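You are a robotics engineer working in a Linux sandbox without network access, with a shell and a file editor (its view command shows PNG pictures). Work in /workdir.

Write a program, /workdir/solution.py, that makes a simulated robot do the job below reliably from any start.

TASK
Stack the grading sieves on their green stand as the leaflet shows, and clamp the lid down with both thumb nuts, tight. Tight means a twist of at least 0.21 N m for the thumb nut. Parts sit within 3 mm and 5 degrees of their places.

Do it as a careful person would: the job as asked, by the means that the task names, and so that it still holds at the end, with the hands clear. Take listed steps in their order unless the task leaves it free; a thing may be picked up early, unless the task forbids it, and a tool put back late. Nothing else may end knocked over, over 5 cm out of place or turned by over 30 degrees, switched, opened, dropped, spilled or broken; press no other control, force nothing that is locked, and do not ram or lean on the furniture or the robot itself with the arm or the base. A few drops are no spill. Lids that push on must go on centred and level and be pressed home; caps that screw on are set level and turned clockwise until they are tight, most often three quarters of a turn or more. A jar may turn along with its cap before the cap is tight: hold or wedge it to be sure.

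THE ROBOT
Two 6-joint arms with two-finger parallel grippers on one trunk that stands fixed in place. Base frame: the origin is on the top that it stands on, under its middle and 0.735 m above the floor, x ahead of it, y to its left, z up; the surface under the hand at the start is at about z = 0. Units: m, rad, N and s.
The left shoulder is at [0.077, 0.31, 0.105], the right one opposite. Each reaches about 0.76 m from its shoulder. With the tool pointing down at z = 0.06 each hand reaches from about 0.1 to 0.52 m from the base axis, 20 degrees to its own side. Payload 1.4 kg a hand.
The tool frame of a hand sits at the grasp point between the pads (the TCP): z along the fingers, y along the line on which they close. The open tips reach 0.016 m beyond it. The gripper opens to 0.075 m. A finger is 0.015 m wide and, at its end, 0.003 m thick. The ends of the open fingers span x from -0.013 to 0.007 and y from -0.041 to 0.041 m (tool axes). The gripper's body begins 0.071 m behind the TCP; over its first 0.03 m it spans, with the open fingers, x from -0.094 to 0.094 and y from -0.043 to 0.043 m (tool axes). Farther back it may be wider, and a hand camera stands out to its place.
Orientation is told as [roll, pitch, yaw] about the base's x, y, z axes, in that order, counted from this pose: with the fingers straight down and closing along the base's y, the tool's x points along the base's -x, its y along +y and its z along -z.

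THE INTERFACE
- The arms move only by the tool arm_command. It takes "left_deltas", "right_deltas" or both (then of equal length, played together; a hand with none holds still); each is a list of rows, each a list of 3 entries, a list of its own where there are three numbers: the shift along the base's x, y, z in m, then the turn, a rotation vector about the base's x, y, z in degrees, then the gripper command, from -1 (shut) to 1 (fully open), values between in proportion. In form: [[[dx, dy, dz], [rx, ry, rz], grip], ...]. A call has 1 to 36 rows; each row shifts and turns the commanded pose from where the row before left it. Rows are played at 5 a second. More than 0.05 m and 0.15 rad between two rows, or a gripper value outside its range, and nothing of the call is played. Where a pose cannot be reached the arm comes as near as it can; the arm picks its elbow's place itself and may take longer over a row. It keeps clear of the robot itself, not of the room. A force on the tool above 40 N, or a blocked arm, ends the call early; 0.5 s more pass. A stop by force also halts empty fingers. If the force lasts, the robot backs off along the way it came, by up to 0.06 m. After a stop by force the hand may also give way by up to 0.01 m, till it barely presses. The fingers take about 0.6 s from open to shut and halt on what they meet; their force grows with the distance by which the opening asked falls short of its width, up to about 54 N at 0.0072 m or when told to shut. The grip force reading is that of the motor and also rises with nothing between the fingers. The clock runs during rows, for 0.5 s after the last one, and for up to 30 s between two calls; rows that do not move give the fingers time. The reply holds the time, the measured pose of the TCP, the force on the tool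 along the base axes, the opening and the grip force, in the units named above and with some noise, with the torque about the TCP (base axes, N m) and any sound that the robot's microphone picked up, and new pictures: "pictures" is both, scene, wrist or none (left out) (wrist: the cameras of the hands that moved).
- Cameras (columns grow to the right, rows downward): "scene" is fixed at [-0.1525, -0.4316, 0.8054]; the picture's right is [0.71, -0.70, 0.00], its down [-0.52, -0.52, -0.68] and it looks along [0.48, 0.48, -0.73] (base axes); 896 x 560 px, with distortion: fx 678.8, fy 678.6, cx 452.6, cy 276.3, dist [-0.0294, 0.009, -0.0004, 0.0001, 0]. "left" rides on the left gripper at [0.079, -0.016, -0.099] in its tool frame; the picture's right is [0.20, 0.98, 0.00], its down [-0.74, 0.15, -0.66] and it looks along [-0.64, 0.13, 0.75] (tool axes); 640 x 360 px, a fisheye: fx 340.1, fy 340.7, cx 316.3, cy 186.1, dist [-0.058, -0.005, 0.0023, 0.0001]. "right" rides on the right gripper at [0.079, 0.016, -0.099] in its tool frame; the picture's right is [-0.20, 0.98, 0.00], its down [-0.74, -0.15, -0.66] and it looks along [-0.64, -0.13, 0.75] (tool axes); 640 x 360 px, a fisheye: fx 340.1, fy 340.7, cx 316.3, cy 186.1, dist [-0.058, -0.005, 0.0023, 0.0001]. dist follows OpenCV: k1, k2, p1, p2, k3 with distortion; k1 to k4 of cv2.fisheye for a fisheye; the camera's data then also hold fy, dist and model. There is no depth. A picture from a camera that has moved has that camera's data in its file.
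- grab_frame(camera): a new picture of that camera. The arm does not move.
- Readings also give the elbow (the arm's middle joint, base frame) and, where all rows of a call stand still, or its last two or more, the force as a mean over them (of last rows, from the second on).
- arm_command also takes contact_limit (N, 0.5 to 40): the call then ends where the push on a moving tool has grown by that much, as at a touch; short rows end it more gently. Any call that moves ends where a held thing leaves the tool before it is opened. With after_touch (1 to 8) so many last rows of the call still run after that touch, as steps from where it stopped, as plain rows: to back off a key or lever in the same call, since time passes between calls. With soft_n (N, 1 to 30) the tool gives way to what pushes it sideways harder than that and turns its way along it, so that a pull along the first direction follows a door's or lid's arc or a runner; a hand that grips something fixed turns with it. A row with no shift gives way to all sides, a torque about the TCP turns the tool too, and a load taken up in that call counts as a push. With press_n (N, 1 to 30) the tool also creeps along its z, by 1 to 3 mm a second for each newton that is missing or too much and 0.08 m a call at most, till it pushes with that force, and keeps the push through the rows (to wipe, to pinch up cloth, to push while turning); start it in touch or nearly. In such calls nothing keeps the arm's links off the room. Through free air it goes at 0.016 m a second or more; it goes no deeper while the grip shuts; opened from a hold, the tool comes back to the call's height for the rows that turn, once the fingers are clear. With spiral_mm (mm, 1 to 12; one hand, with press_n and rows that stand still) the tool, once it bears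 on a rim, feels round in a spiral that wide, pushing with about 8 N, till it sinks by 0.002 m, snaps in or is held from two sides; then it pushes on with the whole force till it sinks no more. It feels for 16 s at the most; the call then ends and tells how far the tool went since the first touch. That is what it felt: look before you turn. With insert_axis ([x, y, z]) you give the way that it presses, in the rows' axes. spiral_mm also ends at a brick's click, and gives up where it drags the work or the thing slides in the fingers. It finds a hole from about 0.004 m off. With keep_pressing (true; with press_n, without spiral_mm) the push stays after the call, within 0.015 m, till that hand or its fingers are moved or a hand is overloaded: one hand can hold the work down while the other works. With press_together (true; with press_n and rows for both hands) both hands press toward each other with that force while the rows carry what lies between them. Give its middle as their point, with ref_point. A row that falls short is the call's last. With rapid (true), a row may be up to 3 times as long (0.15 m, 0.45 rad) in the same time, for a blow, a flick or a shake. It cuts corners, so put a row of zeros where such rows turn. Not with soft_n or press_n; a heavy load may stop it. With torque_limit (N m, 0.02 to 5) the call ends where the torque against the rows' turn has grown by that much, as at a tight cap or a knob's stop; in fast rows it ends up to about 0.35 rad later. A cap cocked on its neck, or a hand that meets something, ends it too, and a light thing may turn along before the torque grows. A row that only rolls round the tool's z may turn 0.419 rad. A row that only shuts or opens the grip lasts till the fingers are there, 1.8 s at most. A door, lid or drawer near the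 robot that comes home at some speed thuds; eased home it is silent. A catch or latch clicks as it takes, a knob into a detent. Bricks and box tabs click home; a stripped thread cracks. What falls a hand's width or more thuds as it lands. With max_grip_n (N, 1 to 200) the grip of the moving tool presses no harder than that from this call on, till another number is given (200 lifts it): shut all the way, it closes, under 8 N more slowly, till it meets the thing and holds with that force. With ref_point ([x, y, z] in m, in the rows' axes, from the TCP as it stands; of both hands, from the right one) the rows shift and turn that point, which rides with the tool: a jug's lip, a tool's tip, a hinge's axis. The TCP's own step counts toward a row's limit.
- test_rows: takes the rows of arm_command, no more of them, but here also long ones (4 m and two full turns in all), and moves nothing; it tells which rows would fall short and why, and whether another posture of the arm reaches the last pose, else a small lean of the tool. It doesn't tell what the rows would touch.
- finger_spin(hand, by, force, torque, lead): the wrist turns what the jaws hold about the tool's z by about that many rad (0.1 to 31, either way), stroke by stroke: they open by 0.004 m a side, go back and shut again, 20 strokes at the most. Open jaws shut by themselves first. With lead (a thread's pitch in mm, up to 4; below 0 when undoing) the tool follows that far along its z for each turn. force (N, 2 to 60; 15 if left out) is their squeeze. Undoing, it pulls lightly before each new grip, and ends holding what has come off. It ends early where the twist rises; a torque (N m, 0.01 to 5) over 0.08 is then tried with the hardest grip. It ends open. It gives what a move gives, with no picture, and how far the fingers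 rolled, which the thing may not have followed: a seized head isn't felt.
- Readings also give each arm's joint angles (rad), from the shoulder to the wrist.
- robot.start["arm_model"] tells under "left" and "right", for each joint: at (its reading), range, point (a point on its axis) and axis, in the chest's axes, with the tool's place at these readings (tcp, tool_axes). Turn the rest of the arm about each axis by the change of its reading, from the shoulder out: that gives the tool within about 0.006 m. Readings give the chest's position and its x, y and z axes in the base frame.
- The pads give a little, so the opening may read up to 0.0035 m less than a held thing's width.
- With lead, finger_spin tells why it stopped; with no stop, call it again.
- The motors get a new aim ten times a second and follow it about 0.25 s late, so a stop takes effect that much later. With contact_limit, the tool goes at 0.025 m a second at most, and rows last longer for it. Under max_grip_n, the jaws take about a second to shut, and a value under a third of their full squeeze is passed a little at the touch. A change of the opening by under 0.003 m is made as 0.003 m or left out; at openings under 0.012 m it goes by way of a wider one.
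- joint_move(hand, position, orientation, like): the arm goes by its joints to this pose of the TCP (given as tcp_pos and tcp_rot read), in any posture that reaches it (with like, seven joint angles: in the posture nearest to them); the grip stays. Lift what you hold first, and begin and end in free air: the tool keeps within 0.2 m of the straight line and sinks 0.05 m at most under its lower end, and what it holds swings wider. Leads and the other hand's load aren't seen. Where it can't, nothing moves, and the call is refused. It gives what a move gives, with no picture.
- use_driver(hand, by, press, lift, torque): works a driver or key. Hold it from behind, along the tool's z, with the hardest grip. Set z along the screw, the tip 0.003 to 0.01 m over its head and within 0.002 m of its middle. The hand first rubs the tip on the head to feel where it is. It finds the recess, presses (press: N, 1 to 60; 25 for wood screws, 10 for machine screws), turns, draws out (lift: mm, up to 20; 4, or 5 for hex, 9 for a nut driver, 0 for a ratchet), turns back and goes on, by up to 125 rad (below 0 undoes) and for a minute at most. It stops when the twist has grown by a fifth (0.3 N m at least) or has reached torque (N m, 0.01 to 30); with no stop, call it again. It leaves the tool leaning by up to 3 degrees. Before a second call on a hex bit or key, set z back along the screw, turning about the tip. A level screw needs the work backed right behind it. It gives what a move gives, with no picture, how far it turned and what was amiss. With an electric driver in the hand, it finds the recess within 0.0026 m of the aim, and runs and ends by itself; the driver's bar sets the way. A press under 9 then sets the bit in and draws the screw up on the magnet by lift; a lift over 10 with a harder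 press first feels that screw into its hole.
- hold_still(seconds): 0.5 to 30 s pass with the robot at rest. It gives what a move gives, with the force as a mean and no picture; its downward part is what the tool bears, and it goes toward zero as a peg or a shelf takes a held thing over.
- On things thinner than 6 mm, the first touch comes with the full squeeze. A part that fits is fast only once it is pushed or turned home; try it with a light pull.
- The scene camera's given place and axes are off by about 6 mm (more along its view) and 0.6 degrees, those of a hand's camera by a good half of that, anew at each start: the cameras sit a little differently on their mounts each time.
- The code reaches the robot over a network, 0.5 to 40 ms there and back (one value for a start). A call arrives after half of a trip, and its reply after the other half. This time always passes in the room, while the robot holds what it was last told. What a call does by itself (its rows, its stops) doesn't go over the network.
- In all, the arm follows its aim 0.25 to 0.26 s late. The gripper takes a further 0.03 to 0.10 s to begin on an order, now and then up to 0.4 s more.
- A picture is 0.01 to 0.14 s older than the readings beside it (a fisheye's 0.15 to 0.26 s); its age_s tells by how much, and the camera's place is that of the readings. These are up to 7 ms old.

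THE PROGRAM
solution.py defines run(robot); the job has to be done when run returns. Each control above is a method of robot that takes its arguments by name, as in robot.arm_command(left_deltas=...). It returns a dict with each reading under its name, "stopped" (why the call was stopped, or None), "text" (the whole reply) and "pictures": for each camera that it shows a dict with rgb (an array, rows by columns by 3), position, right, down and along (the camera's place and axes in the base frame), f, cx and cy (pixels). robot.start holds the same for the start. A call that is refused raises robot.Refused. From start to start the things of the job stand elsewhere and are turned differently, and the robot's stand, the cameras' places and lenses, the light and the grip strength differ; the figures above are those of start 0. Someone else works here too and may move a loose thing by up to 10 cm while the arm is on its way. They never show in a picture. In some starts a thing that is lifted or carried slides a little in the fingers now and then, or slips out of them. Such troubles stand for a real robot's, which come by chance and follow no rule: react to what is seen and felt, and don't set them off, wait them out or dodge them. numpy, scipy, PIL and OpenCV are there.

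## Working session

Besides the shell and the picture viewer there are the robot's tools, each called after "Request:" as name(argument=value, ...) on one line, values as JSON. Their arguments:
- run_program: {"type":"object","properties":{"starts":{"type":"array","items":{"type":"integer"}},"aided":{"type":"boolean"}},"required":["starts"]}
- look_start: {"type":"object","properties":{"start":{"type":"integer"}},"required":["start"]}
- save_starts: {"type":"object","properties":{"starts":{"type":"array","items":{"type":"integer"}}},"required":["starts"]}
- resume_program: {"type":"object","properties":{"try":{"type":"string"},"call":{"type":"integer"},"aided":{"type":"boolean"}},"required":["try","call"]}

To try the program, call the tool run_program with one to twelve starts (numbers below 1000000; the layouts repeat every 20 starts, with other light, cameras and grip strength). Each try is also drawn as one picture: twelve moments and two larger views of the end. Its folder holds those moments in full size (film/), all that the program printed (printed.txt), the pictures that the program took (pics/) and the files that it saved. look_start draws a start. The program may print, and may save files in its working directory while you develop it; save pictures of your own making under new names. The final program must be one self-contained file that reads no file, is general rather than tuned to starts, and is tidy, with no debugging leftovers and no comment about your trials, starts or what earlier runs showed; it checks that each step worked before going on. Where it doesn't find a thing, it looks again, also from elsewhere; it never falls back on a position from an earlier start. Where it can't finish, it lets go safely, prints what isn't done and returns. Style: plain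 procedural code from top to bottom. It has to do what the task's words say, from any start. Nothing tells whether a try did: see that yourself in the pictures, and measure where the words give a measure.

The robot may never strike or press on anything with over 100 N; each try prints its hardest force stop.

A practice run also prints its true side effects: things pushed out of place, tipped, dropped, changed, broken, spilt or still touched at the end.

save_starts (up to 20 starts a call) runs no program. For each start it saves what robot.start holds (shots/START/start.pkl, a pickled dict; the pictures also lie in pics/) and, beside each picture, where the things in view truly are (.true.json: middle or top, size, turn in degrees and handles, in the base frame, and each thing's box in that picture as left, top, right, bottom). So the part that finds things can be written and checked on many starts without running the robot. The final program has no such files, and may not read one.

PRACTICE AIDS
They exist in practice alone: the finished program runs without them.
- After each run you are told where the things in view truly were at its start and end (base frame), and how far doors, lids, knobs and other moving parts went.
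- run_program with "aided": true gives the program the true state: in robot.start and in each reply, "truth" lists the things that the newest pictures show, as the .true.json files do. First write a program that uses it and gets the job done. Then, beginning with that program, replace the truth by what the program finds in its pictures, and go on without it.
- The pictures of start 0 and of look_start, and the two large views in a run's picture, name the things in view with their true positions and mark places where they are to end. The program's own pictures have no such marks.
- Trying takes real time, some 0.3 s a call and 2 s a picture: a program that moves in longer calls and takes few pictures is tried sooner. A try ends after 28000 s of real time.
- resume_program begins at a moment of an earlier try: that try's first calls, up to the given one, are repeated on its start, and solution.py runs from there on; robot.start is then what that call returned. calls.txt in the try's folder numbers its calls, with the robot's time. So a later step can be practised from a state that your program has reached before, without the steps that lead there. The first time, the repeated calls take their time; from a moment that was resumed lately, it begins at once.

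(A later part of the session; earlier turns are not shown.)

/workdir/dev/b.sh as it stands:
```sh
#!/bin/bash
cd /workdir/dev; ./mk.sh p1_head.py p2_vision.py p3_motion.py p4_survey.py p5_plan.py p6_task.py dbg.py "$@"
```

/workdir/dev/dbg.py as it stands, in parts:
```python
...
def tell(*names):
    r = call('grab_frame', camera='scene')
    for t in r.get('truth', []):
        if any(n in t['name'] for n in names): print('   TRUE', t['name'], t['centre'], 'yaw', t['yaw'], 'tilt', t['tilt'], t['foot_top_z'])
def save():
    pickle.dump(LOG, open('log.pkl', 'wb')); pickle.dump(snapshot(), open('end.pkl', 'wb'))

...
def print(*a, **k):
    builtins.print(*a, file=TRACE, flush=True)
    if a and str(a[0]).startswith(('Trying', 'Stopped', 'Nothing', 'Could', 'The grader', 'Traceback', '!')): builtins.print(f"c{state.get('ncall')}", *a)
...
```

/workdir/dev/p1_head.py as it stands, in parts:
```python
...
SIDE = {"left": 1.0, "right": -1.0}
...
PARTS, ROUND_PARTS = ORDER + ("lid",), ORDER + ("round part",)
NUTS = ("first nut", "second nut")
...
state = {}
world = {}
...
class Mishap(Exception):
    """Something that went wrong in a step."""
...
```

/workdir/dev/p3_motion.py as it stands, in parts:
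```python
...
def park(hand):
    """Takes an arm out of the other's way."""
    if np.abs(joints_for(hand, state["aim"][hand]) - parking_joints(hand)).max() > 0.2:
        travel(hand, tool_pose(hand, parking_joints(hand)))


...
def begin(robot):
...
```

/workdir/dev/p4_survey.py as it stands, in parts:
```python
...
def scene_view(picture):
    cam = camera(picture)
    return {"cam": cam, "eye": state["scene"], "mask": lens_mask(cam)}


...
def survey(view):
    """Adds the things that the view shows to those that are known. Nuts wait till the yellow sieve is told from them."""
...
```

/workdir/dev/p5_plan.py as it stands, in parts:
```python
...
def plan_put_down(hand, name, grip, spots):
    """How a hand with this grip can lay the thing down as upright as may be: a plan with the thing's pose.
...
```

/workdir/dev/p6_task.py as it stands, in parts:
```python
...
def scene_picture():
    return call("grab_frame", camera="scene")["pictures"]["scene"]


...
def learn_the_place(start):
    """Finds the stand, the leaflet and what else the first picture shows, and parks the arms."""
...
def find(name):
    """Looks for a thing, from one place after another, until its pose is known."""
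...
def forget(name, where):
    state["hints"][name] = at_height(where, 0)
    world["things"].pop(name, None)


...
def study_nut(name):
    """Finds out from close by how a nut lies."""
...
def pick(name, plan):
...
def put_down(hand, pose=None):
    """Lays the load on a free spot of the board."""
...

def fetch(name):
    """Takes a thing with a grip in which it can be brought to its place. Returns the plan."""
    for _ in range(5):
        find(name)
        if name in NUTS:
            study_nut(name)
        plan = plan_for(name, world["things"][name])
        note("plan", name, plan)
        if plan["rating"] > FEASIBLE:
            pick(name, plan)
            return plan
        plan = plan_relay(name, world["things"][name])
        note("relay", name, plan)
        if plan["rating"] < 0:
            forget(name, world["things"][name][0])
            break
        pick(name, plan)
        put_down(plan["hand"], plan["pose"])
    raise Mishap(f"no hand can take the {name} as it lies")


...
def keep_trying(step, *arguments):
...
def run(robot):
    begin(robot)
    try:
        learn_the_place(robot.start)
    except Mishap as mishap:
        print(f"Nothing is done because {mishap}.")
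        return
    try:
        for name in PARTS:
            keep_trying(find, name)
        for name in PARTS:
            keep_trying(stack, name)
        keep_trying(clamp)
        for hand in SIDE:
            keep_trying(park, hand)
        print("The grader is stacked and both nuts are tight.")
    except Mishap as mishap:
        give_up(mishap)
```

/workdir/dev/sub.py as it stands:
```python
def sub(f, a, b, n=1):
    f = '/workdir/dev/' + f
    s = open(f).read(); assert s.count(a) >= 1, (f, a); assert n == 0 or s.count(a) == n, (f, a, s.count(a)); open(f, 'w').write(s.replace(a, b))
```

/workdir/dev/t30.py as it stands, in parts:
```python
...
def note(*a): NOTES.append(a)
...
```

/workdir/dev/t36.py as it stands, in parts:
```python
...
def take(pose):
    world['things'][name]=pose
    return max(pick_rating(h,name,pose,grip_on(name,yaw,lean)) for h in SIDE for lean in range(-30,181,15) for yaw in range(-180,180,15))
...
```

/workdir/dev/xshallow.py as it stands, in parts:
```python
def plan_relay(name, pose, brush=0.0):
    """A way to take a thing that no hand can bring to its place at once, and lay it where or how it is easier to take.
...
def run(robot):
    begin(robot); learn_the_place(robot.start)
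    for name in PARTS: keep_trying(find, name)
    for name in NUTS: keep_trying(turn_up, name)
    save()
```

```bash
cd /workdir/dev; python3 - <<'E'
from sub import sub
sub('p6_task.py', '''def fetch(name):
''', '''def relay(name):
    """Lays a thing where or how it is easier to take."""
    plan = plan_relay(name, world["things"][name])
    note("relay", name, plan)
    if plan["rating"] < 0:
        forget(name, world["things"][name][0])
        raise Mishap(f"no hand can take the {name} as it lies")
    pick(name, plan)
    put_down(plan["hand"], plan["pose"])


def bring_forward(name):
    """Moves a nut that has been seen right behind the stand, where the stack would bar the way to it."""
    if name in world["things"]:
        behind, aside, _ = (world["things"][name][0] - world["stand"][0]) @ world["stand"][1]
        if behind > 0 and abs(aside) < 0.04:
            study_nut(name)
            relay(name)


def fetch(name):
''')
sub('p6_task.py', '''        plan = plan_relay(name, world["things"][name])
        note("relay", name, plan)
        if plan["rating"] < 0:
            forget(name, world["things"][name][0])
            break
        pick(name, plan)
        put_down(plan["hand"], plan["pose"])
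    raise Mishap(f"no hand can take the {name} as it lies")
''', '''        relay(name)
    raise Mishap(f"the {name} does not come to lie within easy reach")
''')
sub('p6_task.py', '''        for name in PARTS:
            keep_trying(stack, name)
''', '''        for name in NUTS:
            keep_trying(bring_forward, name)
        for name in PARTS:
            keep_trying(stack, name)
''')
open('xbehind.py','w').write('''
_job = run
def hide(name):
    find(name); study_nut(name)
    spot = world['stand'][0] + world['stand'][1] @ [0.088, 0.01, 0]
    plan = plan_relay(name, world['things'][name])
    put = plan_put_down(plan['hand'], name, plan['grip'], [spot])
    if put['rating'] < 0: print('! cannot hide'); return
    pick(name, plan); put_down(plan['hand'], put['pose']); tell('nut')
def prop(name):
    spot = world['board'][0] + world['board'][1] @ [-0.03, -0.408, 0]
    plan = plan_relay(name, world['things'][name])
    put = plan_put_down(plan['hand'], name, plan['grip'], [spot])
    if put['rating'] < 0: print('! cannot prop'); return
    pick(name, plan); put_down(plan['hand'], put['pose']); tell(name)
def run(robot):
    begin(robot); learn_the_place(robot.start)
    for name in PARTS: keep_trying(find, name)
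    keep_trying(hide, NUTS[0]); keep_trying(prop, 'medium')
    for hand in SIDE: park(hand)
    world['things'].clear(); state['hints'].clear(); state['trust'].clear()
    print('! from anew')
    survey(scene_view(scene_picture()))
    for name in PARTS: keep_trying(find, name)
    print('!', {k: np.round(v[0] * 1e3).tolist() for k, v in world['things'].items()})
    for name in NUTS: keep_trying(bring_forward, name)
    for name in PARTS: keep_trying(stack, name)
    save()
''')
E
./b.sh xbehind.py
```

```text
(no output)
```

Request:
run_program(starts=[600,603,605,608], aided=true)

```text
start 600: the program ran to its end; ended at 754 s after 490 calls; force stops 0; side effects: none; picture: runs/058_start600/film.png
truly, at the start (base frame, m): catch pan middle [0.281, -0.074, 0.03], turned -90.0 degrees; fine sieve middle [0.303, 0.426, 0.03], turned 32.0 degrees; medium sieve middle [0.337, -0.286, 0.03], turned 20.0 degrees; coarse sieve middle [0.281, 0.266, 0.03], turned -90.0 degrees; clamp lid middle [0.441, -0.109, 0.03], turned -78.0 degrees; thumb nut middle [0.488, 0.386, 0.018], turned 18.0 degrees; thumb nut middle [0.389, 0.248, 0.018], turned -149.0 degrees; sieve work board middle [0.351, 0.096, 0.005], turned -90.0 degrees; sieve stand middle [0.391, 0.096, 0.101], turned -90.0 degrees; sieve leaflet middle [0.626, 0.029, 0.133], turned -89.0 degrees
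truly, at the end (base frame, m): catch pan middle [0.392, 0.095, 0.048], turned -61.0 degrees; fine sieve middle [0.392, 0.096, 0.082], turned -20.0 degrees; medium sieve middle [0.392, 0.096, 0.116], turned -95.0 degrees; coarse sieve middle [0.392, 0.096, 0.15], turned -161.0 degrees; clamp lid middle [0.39, 0.096, 0.183], turned -90.0 degrees; thumb nut middle [0.488, 0.386, 0.018], turned 18.0 degrees; thumb nut middle [0.48, 0.105, 0.022], turned 161.0 degrees; sieve stand middle [0.391, 0.096, 0.101], turned -90.0 degrees; sieve work board middle [0.351, 0.096, 0.005], turned -90.0 degrees; sieve leaflet middle [0.626, 0.029, 0.133], turned -89.0 degrees
c50 Trying again: the medium is not where it was.
c54 Trying again: the medium is not where it was.
c83 ! from anew
c134 Trying again: the medium is nowhere to be seen.
c182 ! {'lid': [418.0, -125.0, 9.0], 'pan': [257.0, -89.0, 9.0], 'coarse': [257.0, 250.0, 9.0], 'fine': [278.0, 410.0, 9.0], 'medium': [298.0, -346.0, 2.0]}

start 603: the program ran to its end; ended at 389 s after 308 calls; force stops 0; side effects: none; picture: runs/058_start603/film.png
truly, at the start (base frame, m): catch pan middle [0.231, 0.026, 0.03], turned -90.0 degrees; fine sieve middle [0.381, 0.522, 0.03], turned 115.0 degrees; medium sieve middle [0.241, -0.105, 0.03], turned 95.0 degrees; coarse sieve middle [0.231, 0.366, 0.03], turned -90.0 degrees; clamp lid middle [0.36, -0.058, 0.03], turned 89.0 degrees; thumb nut middle [0.239, 0.485, 0.018], turned -177.0 degrees; thumb nut middle [0.425, 0.365, 0.018], turned 148.0 degrees; sieve work board middle [0.301, 0.196, 0.005], turned -90.0 degrees; sieve stand middle [0.341, 0.196, 0.101], turned -90.0 degrees
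truly, at the end (base frame, m): catch pan middle [0.341, 0.195, 0.048], turned -102.0 degrees; fine sieve middle [0.341, 0.196, 0.082], turned 33.0 degrees; medium sieve middle [0.341, 0.195, 0.116], turned 126.0 degrees; coarse sieve middle [0.34, 0.195, 0.15], turned -105.0 degrees; clamp lid middle [0.34, 0.195, 0.183], turned 90.0 degrees; thumb nut middle [0.209, 0.185, 0.018], turned -162.0 degrees; thumb nut middle [0.425, 0.365, 0.018], turned 148.0 degrees; sieve stand middle [0.341, 0.196, 0.101], turned -90.0 degrees; sieve work board middle [0.301, 0.196, 0.005], turned -90.0 degrees; sieve leaflet middle [0.57, 0.128, 0.133], turned -88.0 degrees
c38 ! cannot prop
c39 ! from anew
c39 ! {'pan': [225.0, 28.0, 9.0], 'medium': [235.0, -103.0, 9.0], 'coarse': [229.0, 367.0, 9.0], 'fine': [379.0, 522.0, 9.0], 'lid': [353.0, -57.0, 9.0], 'first nut': [438.0, 206.0, 22.0], 'second nut': [428.0, 359.0, 15.0]}

start 605: the program ran to its end; ended at 563 s after 381 calls; force stops 0; side effects: none; picture: runs/058_start605/film.png
truly, at the start (base frame, m): catch pan middle [0.231, -0.024, 0.03], turned -90.0 degrees; fine sieve middle [0.387, 0.463, 0.03], turned -170.0 degrees; medium sieve middle [0.21, -0.208, 0.03], turned 111.0 degrees; coarse sieve middle [0.231, 0.316, 0.03], turned -90.0 degrees; clamp lid middle [0.391, -0.059, 0.03], turned -78.0 degrees; thumb nut middle [0.342, 0.347, 0.018], turned -168.0 degrees; thumb nut middle [0.435, 0.198, 0.018], turned 103.0 degrees; sieve stand middle [0.341, 0.146, 0.101], turned -90.0 degrees; sieve work board middle [0.301, 0.146, 0.005], turned -90.0 degrees; sieve leaflet middle [0.574, 0.03, 0.133], turned -91.0 degrees
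truly, at the end (base frame, m): catch pan middle [0.342, 0.145, 0.048], turned -78.0 degrees; fine sieve middle [0.342, 0.146, 0.082], turned 126.0 degrees; medium sieve middle [0.341, 0.146, 0.116], turned 132.0 degrees; coarse sieve middle [0.341, 0.146, 0.15], turned -174.0 degrees; clamp lid middle [0.341, 0.146, 0.183], turned -90.0 degrees; thumb nut middle [0.342, 0.347, 0.018], turned -168.0 degrees; thumb nut middle [0.213, 0.206, 0.018], turned -37.0 degrees; sieve stand middle [0.341, 0.146, 0.101], turned -90.0 degrees; sieve work board middle [0.301, 0.146, 0.005], turned -90.0 degrees; sieve leaflet middle [0.574, 0.03, 0.133], turned -91.0 degrees
c33 Trying again: the left arm did not get there (stopped in row 6 (left hand): the held thing left the tool; the commanded pose is now the measured one).
c64 ! cannot prop
c65 ! from anew
c82 ! {'lid': [395.0, -59.0, 9.0], 'pan': [236.0, -24.0, 9.0], 'fine': [395.0, 463.0, 9.0], 'coarse': [238.0, 317.0, 9.0], 'medium': [216.0, -209.0, 9.0], 'first nut': [441.0, 162.0, 9.0]}
c191 Trying again: the medium is not where it was.

start 608: the program ran to its end; ended at 638 s after 404 calls; force stops 0; side effects: none; picture: runs/058_start608/film.png
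truly, at the start (base frame, m): catch pan middle [0.236, -0.057, 0.03], turned -76.0 degrees; fine sieve middle [0.338, 0.513, 0.03], turned -154.0 degrees; medium sieve middle [0.298, -0.253, 0.03], turned 52.0 degrees; coarse sieve middle [0.231, 0.316, 0.03], turned -90.0 degrees; clamp lid middle [0.391, -0.059, 0.03], turned -78.0 degrees; thumb nut middle [0.429, 0.375, 0.018], turned -8.0 degrees; thumb nut middle [0.495, 0.291, 0.009], turned -93.0 degrees; sieve work board middle [0.301, 0.146, 0.005], turned -90.0 degrees; sieve stand middle [0.341, 0.146, 0.101], turned -90.0 degrees; sieve leaflet middle [0.569, 0.046, 0.133], turned -89.0 degrees
truly, at the end (base frame, m): catch pan middle [0.342, 0.146, 0.048], turned -34.0 degrees; fine sieve middle [0.343, 0.145, 0.082], turned 115.0 degrees; medium sieve middle [0.343, 0.145, 0.116], turned -79.0 degrees; coarse sieve middle [0.342, 0.145, 0.15], turned -85.0 degrees; clamp lid middle [0.342, 0.145, 0.183], turned -90.0 degrees; thumb nut middle [0.446, 0.158, 0.018], turned 112.0 degrees; thumb nut middle [0.495, 0.291, 0.009], turned -93.0 degrees; sieve stand middle [0.341, 0.146, 0.101], turned -90.0 degrees; sieve work board middle [0.301, 0.146, 0.005], turned -90.0 degrees; sieve leaflet middle [0.569, 0.046, 0.133], turned -89.0 degrees
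c68 ! from anew
c115 Trying again: the medium is nowhere to be seen.
c139 ! {'lid': [399.0, -70.0, 9.0], 'fine': [353.0, 505.0, 9.0], 'coarse': [243.0, 307.0, 9.0], 'pan': [245.0, -66.0, 9.0], 'medium': [271.0, -254.0, 19.0], 'first nut': [506.0, 278.0, -0.0]}
```

```bash
cd /workdir/dev && python3 final.py; wc /workdir/solution.py; awk 'length>130' /workdir/solution.py | wc -l; ls /workdir/dev/keep
```

```text
unused top: ['run'] twice: []
1934 lines, longest 129 over 130: 0
 1934 12129 91346 /workdir/solution.py
0
final_v1.py
final_v2.py
final_v3.py
final_v6.py
p1_head.py
p1_head_v4.py
p1_head_v5.py
p1_head_v6.py
p1_v3.py
p2_old.py
p2_v3.py
p2_vision.py
p2_vision_v4.py
p2_vision_v5.py
p2_vision_v6.py
p3_motion.py
p3_motion_v4.py
p3_motion_v5.py
p3_motion_v6.py
p3_v3.py
p4_survey.py
p4_survey_v4.py
p4_survey_v5.py
p4_survey_v6.py
p4_v3.py
p5_old.py
p5_plan.py
p5_plan_v4.py
p5_plan_v5.py
p5_plan_v6.py
p5_v3.py
p6_task.py
p6_task_ctx9.py
p6_task_v4.py
p6_task_v5.py
p6_task_v6.py
p6_v3.py
```

```bash
cd /workdir && cp solution.py dev/keep/final_v7.py && for i in 1 2 3 4 5 6; do cp dev/p${i}_$(ls dev | grep "^p${i}_" | head -1 | cut -d_ -f2-) dev/keep/p${i}_v7.py; done; ls dev | grep '^p[1-6]_'; python3 -c "import ast;ast.parse(open('solution.py').read())"; sed -n 1,140p solution.py
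```

```text
p1_head.py
p2_old.py
p2_vision.py
p3_motion.py
p4_survey.py
p5_old.py
p5_plan.py
p6_task.py
"""Stacks the herb grader (pan, fine, medium, coarse sieve, lid) and clamps it with both thumb nuts.

The motors' readings are some degrees and millimetres off the hands' true poses. Every wrist picture is therefore
fitted with a model of the work place, and what that reveals is used to correct the next moves.
Units are m, rad, N and s unless a name or text says degrees. A pose is a pair (position, rotation matrix).
"""
from itertools import groupby, product

import cv2
import numpy as np
from scipy.linalg import block_diag
from scipy.ndimage import gaussian_filter1d, maximum_filter, maximum_filter1d
from scipy.spatial.transform import Rotation

UP = np.array([0.0, 0.0, 1.0])
DOWN_POSE = np.diag([-1.0, 1.0, -1.0])
SIDE = {"left": 1.0, "right": -1.0}
Q_LOW = np.array([-2.58, -1.536, 0.45, -1.536, -1.536, -2.059])
Q_HIGH = np.array([2.58, 2.059, 3.054, 1.536, 1.536, 2.059])

# Sizes of the parts; heights are above the table.
BOARD_HALF, BOARD_TOP, STAND_AHEAD = (0.15, 0.3995), 0.009, 0.04
PLATE_HALF, PLATE_LOW, PLATE_TOP, PLATE_ROUND = (0.0612, 0.0888), 0.012, 0.0262, 0.002
SEAT_INNER, SEAT_OUTER, SEAT_FLOOR, SEAT_TOP = 0.0474, 0.0539, 0.027, 0.033
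ROD_OFFSET, ROD_RADIUS, THREAD_RADIUS, ROD_TOP = 0.0701, 0.0038, 0.0038, 0.1935
RIM_RADIUS, WALL_RADIUS, MOUTH_RADIUS, SIEVE_HEIGHT, SIEVE_PITCH = 0.0504, 0.049, 0.0471, 0.042, 0.034
SHOULDER, BAND_LOW, BAND_HIGH, BEAD_LOW, BEAD = 0.0077, 0.014, 0.0365, 0.0408, 0.0018
LID_DISC, BAR_LOW, BAR_TOP, KNOB_TOP, KNOB_ROUND = 0.0106, 0.0107, 0.0167, 0.0404, 0.002
DISC_RADIUS, BAR_HALF, HOLE_RADIUS, KNOB_RADIUS = 0.0503, (0.0828, 0.0106), 0.0049, 0.0127
NUT_RADIUS, NUT_HEIGHT, HUB_RADIUS, HUB_HEIGHT, BORE_RADIUS = 0.0144, 0.0177, 0.0081, 0.0067, 0.0039
LEAFLET_HALF, LEAFLET_TOP, LEAFLET_LEAN = 0.211, 0.265, 0.15
WALLS = 0.38, 0.6  # from the board's middle to the wall behind it and to the one on its left
ORDER = ("pan", "fine", "medium", "coarse")
PARTS, ROUND_PARTS = ORDER + ("lid",), ORDER + ("round part",)
NUTS = ("first nut", "second nut")
FIRM_TWIST, FULL_TWIST = 0.34, 0.6  # N m; well above the 0.21 asked for, since the joints' friction blurs the reading
THREAD_START, PITCH, NUT_MIDDLE = 0.187, 0.00125, (HUB_HEIGHT + NUT_HEIGHT) / 2

state = {}
world = {}
chance = np.random.default_rng(0)


class Mishap(Exception):
    """Something that went wrong in a step."""


# ---------------------------------------------------------------- geometry and the arm

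def unit(v):
    return v / (np.linalg.norm(v, axis=-1, keepdims=True) + 1e-12)


def rot(v):
    return cv2.Rodrigues(np.asarray(v, float).reshape(3, 1))[0]


def rotvec(R):
    return Rotation.from_matrix(R).as_rotvec()


def rx(a):
    c, s = np.cos(a), np.sin(a)
    return np.array([[1, 0, 0], [0, c, -s], [0, s, c]])


def ry(a):
    c, s = np.cos(a), np.sin(a)
    return np.array([[c, 0, s], [0, 1, 0], [-s, 0, c]])


def rz(a):
    c, s = np.cos(a), np.sin(a)
    return np.array([[c, -s, 0], [s, c, 0], [0, 0, 1]])


def at_height(p, z):
    return np.array([p[0], p[1], z])


def compose(a, b):
    return a[0] + a[1] @ b[0], a[1] @ b[1]


def invert(a):
    return -a[1].T @ a[0], a[1].T


def shifted(pose, v):
    return pose[0] + v, pose[1]


def nudged(pose, x):
    """The pose shifted by x[:3] and turned about its own origin by x[3:6]."""
    return pose[0] + x[:3], rot(x[3:6]) @ pose[1]


def difference(a, b):
    """The nudge that takes pose b to pose a."""
    return np.r_[a[0] - b[0], rotvec(a[1] @ b[1].T)]


def tilt_of(R):
    """Degrees between a part's axis and the vertical."""
    return np.degrees(np.arccos(np.clip(R[2, 2], -1, 1)))


def yaw_of(R):
    return np.degrees(np.arctan2(R[1, 0], R[0, 0]))


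def turn_onto(a, b):
    """The shortest rotation from one direction to another."""
    return rot(unit(np.cross(a, b)) * np.arccos(np.clip(a @ b, -1, 1)))


def tool_rot(yaw, lean=0.0, roll=0.0):
    """Tool axes for degrees of yaw, of lean about the closing line (fingertips ahead) and of roll to the side."""
    return rz(np.radians(yaw)) @ ry(-np.radians(lean)) @ rx(np.radians(roll)) @ DOWN_POSE


def other_hand(hand):
    return "right" if hand == "left" else "left"


def arm_foot(hand):
    return np.array([0.06, 0.3 * SIDE[hand], 0.0])


def bearing(hand, p):
    """Degrees at which the point lies as seen from the arm's foot."""
    d = p[:2] - arm_foot(hand)[:2]
    return np.degrees(np.arctan2(d[1], d[0]))


def arm_chain(hand, q):
    """A point on each joint's axis, the axes, and the tool's pose."""
    R = rz(q[0])
    across = R[:, 1]
    shoulder = arm_foot(hand) + R @ [0.02, 0, 0.105]
```

Request:
run_program(starts=[610,611,612,613,614,615,616,617,618,619])

```text
start 610: the program ran to its end; ended at 763 s after 527 calls; force stops 0; side effects: none; picture: runs/059_start610/film.png
truly, at the start (base frame, m): catch pan middle [0.281, -0.074, 0.03], turned -90.0 degrees; fine sieve middle [0.413, 0.415, 0.03], turned -88.0 degrees; medium sieve middle [0.286, -0.203, 0.03], turned -74.0 degrees; coarse sieve middle [0.281, 0.266, 0.03], turned -90.0 degrees; clamp lid middle [0.441, -0.109, 0.03], turned -78.0 degrees; thumb nut middle [0.405, 0.308, 0.018], turned 83.0 degrees; thumb nut middle [0.41, 0.217, 0.018], turned -13.0 degrees; sieve stand middle [0.391, 0.096, 0.101], turned -90.0 degrees; sieve work board middle [0.351, 0.096, 0.005], turned -90.0 degrees; sieve leaflet middle [0.617, -0.04, 0.133], turned -90.0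 degrees
truly, at the end (base frame, m): catch pan middle [0.392, 0.096, 0.048], turned -62.0 degrees; fine sieve middle [0.393, 0.097, 0.082], turned -139.0 degrees; medium sieve middle [0.392, 0.098, 0.116], turned -120.0 degrees; coarse sieve middle [0.392, 0.098, 0.15], turned -161.0 degrees; clamp lid middle [0.391, 0.097, 0.183], turned -90.0 degrees; thumb nut middle [0.391, 0.026, 0.189], turned -65.0 degrees; thumb nut middle [0.391, 0.166, 0.189], turned 67.0 degrees
The first nut took a twist of 0.56 N m.
The second nut took a twist of 0.63 N m.
The first nut took a twist of 0.60 N m.
The second nut took a twist of 0.64 N m.
The grader is stacked and both nuts are tight.

start 611: the program ran to its end; ended at 927 s after 625 calls; force stops 0; side effects: none; picture: runs/059_start611/film.png
truly, at the start (base frame, m): catch pan middle [0.244, -0.027, 0.03], turned 85.0 degrees; fine sieve middle [0.443, 0.373, 0.03], turned -96.0 degrees; medium sieve middle [0.263, -0.223, 0.03], turned -174.0 degrees; coarse sieve middle [0.231, 0.316, 0.03], turned -90.0 degrees; clamp lid middle [0.391, -0.059, 0.03], turned -78.0 degrees; thumb nut middle [0.313, 0.306, 0.018], turned -169.0 degrees; thumb nut middle [0.386, 0.28, 0.018], turned -5.0 degrees; sieve stand middle [0.341, 0.146, 0.101], turned -90.0 degrees; sieve work board middle [0.301, 0.146, 0.005], turned -90.0 degrees; sieve leaflet middle [0.573, 0.044, 0.133], turned -90.0 degrees
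truly, at the end (base frame, m): catch pan middle [0.343, 0.147, 0.048], turned 107.0 degrees; fine sieve middle [0.343, 0.147, 0.082], turned -149.0 degrees; medium sieve middle [0.342, 0.147, 0.116], turned -116.0 degrees; coarse sieve middle [0.341, 0.146, 0.15], turned -98.0 degrees; clamp lid middle [0.341, 0.146, 0.183], turned -90.0 degrees; thumb nut middle [0.341, 0.076, 0.189], turned 113.0 degrees; thumb nut middle [0.342, 0.216, 0.189], turned 11.0 degrees; sieve work board middle [0.301, 0.146, 0.005], turned -90.0 degrees; sieve stand middle [0.341, 0.146, 0.101], turned -90.0 degrees
Trying again: the left arm did not get there (stopped in row 6 (left hand): the held thing left the tool; the commanded pose is now the measured one).
The first nut took a twist of 0.58 N m.
The second nut took a twist of 0.64 N m.
The first nut took a twist of 0.64 N m.
The second nut took a twist of 0.64 N m.
The grader is stacked and both nuts are tight.

start 612: the program ran to its end; ended at 794 s after 551 calls; force stops 0; side effects: none; picture: runs/059_start612/film.png
truly, at the start (base frame, m): catch pan middle [0.231, 0.026, 0.03], turned -90.0 degrees; fine sieve middle [0.404, 0.519, 0.03], turned 138.0 degrees; medium sieve middle [0.269, -0.202, 0.03], turned -63.0 degrees; coarse sieve middle [0.229, 0.466, 0.03], turned 75.0 degrees; clamp lid middle [0.391, -0.009, 0.03], turned -78.0 degrees; thumb nut middle [0.358, 0.394, 0.018], turned 2.0 degrees; thumb nut middle [0.461, 0.355, 0.01], turned 28.0 degrees; sieve work board middle [0.301, 0.196, 0.005], turned -90.0 degrees; sieve stand middle [0.341, 0.196, 0.101], turned -90.0 degrees; sieve leaflet middle [0.573, 0.075, 0.133], turned -91.0 degrees
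truly, at the end (base frame, m): catch pan middle [0.342, 0.196, 0.048], turned -62.0 degrees; fine sieve middle [0.342, 0.196, 0.082], turned -26.0 degrees; medium sieve middle [0.342, 0.196, 0.116], turned -34.0 degrees; coarse sieve middle [0.342, 0.196, 0.15], turned -29.0 degrees; clamp lid middle [0.341, 0.195, 0.183], turned -90.0 degrees; thumb nut middle [0.341, 0.126, 0.189], turned -125.0 degrees; thumb nut middle [0.342, 0.266, 0.189], turned 52.0 degrees; sieve work board middle [0.301, 0.196, 0.005], turned -90.0 degrees; sieve stand middle [0.341, 0.196, 0.101], turned -90.0 degrees
The first nut took a twist of 0.58 N m.
The second nut took a twist of 0.62 N m.
The first nut took a twist of 0.66 N m.
The second nut took a twist of 0.61 N m.
The grader is stacked and both nuts are tight.

start 613: the program ran to its end; ended at 907 s after 650 calls; force stops 0; side effects: none; picture: runs/059_start613/film.png
truly, at the start (base frame, m): catch pan middle [0.281, 0.026, 0.03], turned -90.0 degrees; fine sieve middle [0.41, 0.505, 0.03], turned 101.0 degrees; medium sieve middle [0.289, -0.17, 0.03], turned -122.0 degrees; coarse sieve middle [0.347, 0.354, 0.03], turned -88.0 degrees; clamp lid middle [0.441, -0.009, 0.03], turned -78.0 degrees; thumb nut middle [0.294, 0.124, 0.018], turned -121.0 degrees; thumb nut middle [0.518, 0.359, 0.015], turned -91.0 degrees; sieve work board middle [0.351, 0.196, 0.005], turned -90.0 degrees; sieve stand middle [0.391, 0.196, 0.101], turned -90.0 degrees; sieve leaflet middle [0.62, -0.002, 0.133], turned -89.0 degrees
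truly, at the end (base frame, m): catch pan middle [0.392, 0.196, 0.048], turned -70.0 degrees; fine sieve middle [0.391, 0.196, 0.082], turned 18.0 degrees; medium sieve middle [0.391, 0.196, 0.116], turned -74.0 degrees; coarse sieve middle [0.391, 0.197, 0.15], turned -80.0 degrees; clamp lid middle [0.391, 0.196, 0.183], turned -90.0 degrees; thumb nut middle [0.39, 0.127, 0.189], turned 133.0 degrees; thumb nut middle [0.392, 0.267, 0.189], turned 92.0 degrees; sieve work board middle [0.351, 0.197, 0.005], turned -90.0 degrees; sieve stand middle [0.391, 0.197, 0.101], turned -90.0 degrees
Trying again: the left arm has no free way to [0.254 0.262 0.091].
The first nut took a twist of 0.64 N m.
The second nut took a twist of 0.63 N m.
The first nut took a twist of 0.59 N m.
The second nut took a twist of 0.55 N m.
The grader is stacked and both nuts are tight.

start 614: the program ran to its end; ended at 931 s after 666 calls; force stops 0; side effects: none; picture: runs/059_start614/film.png
truly, at the start (base frame, m): catch pan middle [0.281, -0.074, 0.03], turned -90.0 degrees; fine sieve middle [0.366, 0.436, 0.03], turned -30.0 degrees; medium sieve middle [0.266, -0.246, 0.03], turned -107.0 degrees; coarse sieve middle [0.281, 0.266, 0.03], turned -90.0 degrees; clamp lid middle [0.441, -0.109, 0.03], turned -78.0 degrees; thumb nut middle [0.366, 0.333, 0.018], turned 51.0 degrees; thumb nut middle [0.497, 0.266, 0.018], turned 80.0 degrees; sieve stand middle [0.391, 0.096, 0.101], turned -90.0 degrees; sieve work board middle [0.351, 0.096, 0.005], turned -90.0 degrees; sieve leaflet middle [0.616, -0.024, 0.133], turned -90.0 degrees
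truly, at the end (base frame, m): catch pan middle [0.392, 0.096, 0.048], turned -7.0 degrees; fine sieve middle [0.392, 0.096, 0.082], turned -103.0 degrees; medium sieve middle [0.392, 0.096, 0.116], turned -24.0 degrees; coarse sieve middle [0.392, 0.097, 0.15], turned -152.0 degrees; clamp lid middle [0.391, 0.097, 0.183], turned -91.0 degrees; thumb nut middle [0.392, 0.166, 0.189], turned 12.0 degrees; thumb nut middle [0.391, 0.026, 0.189], turned -15.0 degrees
The first nut took a twist of 0.58 N m.
The second nut took a twist of 0.60 N m.
The first nut took a twist of 0.62 N m.
The second nut took a twist of 0.65 N m.
The grader is stacked and both nuts are tight.

start 615: the program ran to its end; ended at 806 s after 570 calls; force stops 0; side effects: none; picture: runs/059_start615/film.png
truly, at the start (base frame, m): catch pan middle [0.231, -0.024, 0.03], turned -90.0 degrees; fine sieve middle [0.396, 0.502, 0.03], turned 169.0 degrees; medium sieve middle [0.236, -0.2, 0.03], turned 171.0 degrees; coarse sieve middle [0.233, 0.332, 0.03], turned 120.0 degrees; clamp lid middle [0.391, -0.059, 0.03], turned -78.0 degrees; thumb nut middle [0.247, 0.438, 0.018], turned 172.0 degrees; thumb nut middle [0.376, 0.301, 0.018], turned -90.0 degrees; sieve leaflet middle [0.574, 0.021, 0.133], turned -91.0 degrees; sieve work board middle [0.301, 0.146, 0.005], turned -90.0 degrees; sieve stand middle [0.341, 0.146, 0.101], turned -90.0 degrees
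truly, at the end (base frame, m): catch pan middle [0.342, 0.146, 0.048], turned -142.0 degrees; fine sieve middle [0.341, 0.146, 0.082], turned 98.0 degrees; medium sieve middle [0.341, 0.146, 0.116], turned -142.0 degrees; coarse sieve middle [0.34, 0.146, 0.15], turned 38.0 degrees; clamp lid middle [0.341, 0.146, 0.183], turned -90.0 degrees; thumb nut middle [0.341, 0.216, 0.189], turned 162.0 degrees; thumb nut middle [0.341, 0.076, 0.189], turned 180.0 degrees; sieve work board middle [0.301, 0.146, 0.005], turned -90.0 degrees; sieve stand middle [0.341, 0.146, 0.101], turned -90.0 degrees
Trying again: the pan hangs by its edge.
The first nut took a twist of 0.62 N m.
The second nut took a twist of 0.61 N m.
The first nut took a twist of 0.67 N m.
The second nut took a twist of 0.65 N m.
The grader is stacked and both nuts are tight.

start 616: the program ran to its end; ended at 759 s after 519 calls; force stops 0; side effects: none; picture: runs/059_start616/film.png
truly, at the start (base frame, m): catch pan middle [0.281, -0.024, 0.03], turned -90.0 degrees; fine sieve middle [0.424, 0.472, 0.03], turned 78.0 degrees; medium sieve middle [0.346, -0.164, 0.03], turned -90.0 degrees; coarse sieve middle [0.281, 0.316, 0.03], turned -90.0 degrees; clamp lid middle [0.441, -0.059, 0.03], turned -78.0 degrees; thumb nut middle [0.292, 0.471, 0.018], turned -86.0 degrees; thumb nut middle [0.57, 0.314, 0.009], turned 75.0 degrees; sieve work board middle [0.351, 0.146, 0.005], turned -90.0 degrees; sieve stand middle [0.391, 0.146, 0.101], turned -90.0 degrees; sieve leaflet middle [0.624, 0.026, 0.133], turned -90.0 degrees
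truly, at the end (base frame, m): catch pan middle [0.392, 0.145, 0.048], turned -63.0 degrees; fine sieve middle [0.392, 0.147, 0.082], turned -63.0 degrees; medium sieve middle [0.392, 0.147, 0.116], turned -52.0 degrees; coarse sieve middle [0.392, 0.147, 0.15], turned -151.0 degrees; clamp lid middle [0.391, 0.146, 0.183], turned -90.0 degrees; thumb nut middle [0.39, 0.076, 0.189], turned 132.0 degrees; thumb nut middle [0.391, 0.216, 0.189], turned 78.0 degrees; sieve work board middle [0.351, 0.146, 0.005], turned -90.0 degrees; sieve stand middle [0.391, 0.146, 0.101], turned -90.0 degrees
The first nut took a twist of 0.70 N m.
The second nut took a twist of 0.64 N m.
The first nut took a twist of 0.64 N m.
The second nut took a twist of 0.63 N m.
The grader is stacked and both nuts are tight.

start 617: the program ran to its end; ended at 753 s after 506 calls; force stops 0; side effects: none; picture: runs/059_start617/film.png
truly, at the start (base frame, m): catch pan middle [0.231, -0.124, 0.03], turned -90.0 degrees; fine sieve middle [0.358, 0.394, 0.03], turned -84.0 degrees; medium sieve middle [0.296, -0.264, 0.03], turned -90.0 degrees; coarse sieve middle [0.264, 0.227, 0.03], turned -122.0 degrees; clamp lid middle [0.391, -0.159, 0.03], turned -78.0 degrees; thumb nut middle [0.461, 0.245, 0.01], turned 48.0 degrees; thumb nut middle [0.441, 0.152, 0.018], turned 93.0 degrees; sieve stand middle [0.341, 0.046, 0.101], turned -90.0 degrees; sieve leaflet middle [0.572, -0.084, 0.133], turned -91.0 degrees; sieve work board middle [0.301, 0.046, 0.005], turned -90.0 degrees
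truly, at the end (base frame, m): catch pan middle [0.342, 0.047, 0.048], turned -39.0 degrees; fine sieve middle [0.343, 0.046, 0.082], turned -147.0 degrees; medium sieve middle [0.342, 0.046, 0.116], turned 22.0 degrees; coarse sieve middle [0.341, 0.045, 0.15], turned -102.0 degrees; clamp lid middle [0.341, 0.045, 0.183], turned -90.0 degrees; thumb nut middle [0.341, 0.116, 0.189], turned 27.0 degrees; thumb nut middle [0.341, -0.024, 0.189], turned 21.0 degrees
The first nut took a twist of 0.69 N m.
The second nut took a twist of 0.63 N m.
The first nut took a twist of 0.60 N m.
The second nut took a twist of 0.70 N m.
The grader is stacked and both nuts are tight.

start 618: the program ran to its end; ended at 818 s after 566 calls; force stops 0; side effects: none; picture: runs/059_start618/film.png
truly, at the start (base frame, m): catch pan middle [0.231, -0.124, 0.03], turned -90.0 degrees; fine sieve middle [0.256, 0.404, 0.03], turned -165.0 degrees; medium sieve middle [0.219, -0.269, 0.03], turned -165.0 degrees; coarse sieve middle [0.231, 0.216, 0.03], turned -90.0 degrees; clamp lid middle [0.391, -0.159, 0.03], turned -78.0 degrees; thumb nut middle [0.406, 0.378, 0.018], turned 24.0 degrees; thumb nut middle [0.461, 0.218, 0.01], turned 117.0 degrees; sieve stand middle [0.341, 0.046, 0.101], turned -90.0 degrees; sieve leaflet middle [0.566, -0.074, 0.133], turned -90.0 degrees; sieve work board middle [0.301, 0.046, 0.005], turned -90.0 degrees
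truly, at the end (base frame, m): catch pan middle [0.342, 0.046, 0.048], turned -27.0 degrees; fine sieve middle [0.342, 0.046, 0.082], turned 12.0 degrees; medium sieve middle [0.342, 0.045, 0.116], turned -53.0 degrees; coarse sieve middle [0.342, 0.046, 0.15], turned -162.0 degrees; clamp lid middle [0.341, 0.047, 0.183], turned -91.0 degrees; thumb nut middle [0.341, -0.024, 0.189], turned -100.0 degrees; thumb nut middle [0.341, 0.116, 0.189], turned 112.0 degrees
The first nut took a twist of 0.61 N m.
The second nut took a twist of 0.68 N m.
The first nut took a twist of 0.61 N m.
The second nut took a twist of 0.71 N m.
The grader is stacked and both nuts are tight.

start 619: the program ran to its end; ended at 853 s after 612 calls; force stops 0; side effects: none; picture: runs/059_start619/film.png
truly, at the start (base frame, m): catch pan middle [0.281, -0.074, 0.03], turned -90.0 degrees; fine sieve middle [0.295, 0.422, 0.03], turned -92.0 degrees; medium sieve middle [0.272, -0.252, 0.03], turned 20.0 degrees; coarse sieve middle [0.326, 0.287, 0.03], turned -128.0 degrees; clamp lid middle [0.441, -0.109, 0.03], turned -78.0 degrees; thumb nut middle [0.476, 0.38, 0.018], turned 126.0 degrees; thumb nut middle [0.458, 0.238, 0.018], turned -76.0 degrees; sieve leaflet middle [0.623, -0.015, 0.133], turned -92.0 degrees; sieve work board middle [0.351, 0.096, 0.005], turned -90.0 degrees; sieve stand middle [0.391, 0.096, 0.101], turned -90.0 degrees
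truly, at the end (base frame, m): catch pan middle [0.392, 0.096, 0.048], turned -63.0 degrees; fine sieve middle [0.392, 0.096, 0.082], turned -173.0 degrees; medium sieve middle [0.392, 0.097, 0.116], turned 123.0 degrees; coarse sieve middle [0.392, 0.098, 0.15], turned -129.0 degrees; clamp lid middle [0.391, 0.097, 0.183], turned -90.0 degrees; thumb nut middle [0.392, 0.166, 0.189], turned 96.0 degrees; thumb nut middle [0.391, 0.026, 0.189], turned 176.0 degrees
The first nut took a twist of 0.59 N m.
The second nut took a twist of 0.55 N m.
The first nut took a twist of 0.62 N m.
The second nut took a twist of 0.61 N m.
The grader is stacked and both nuts are tight.
```

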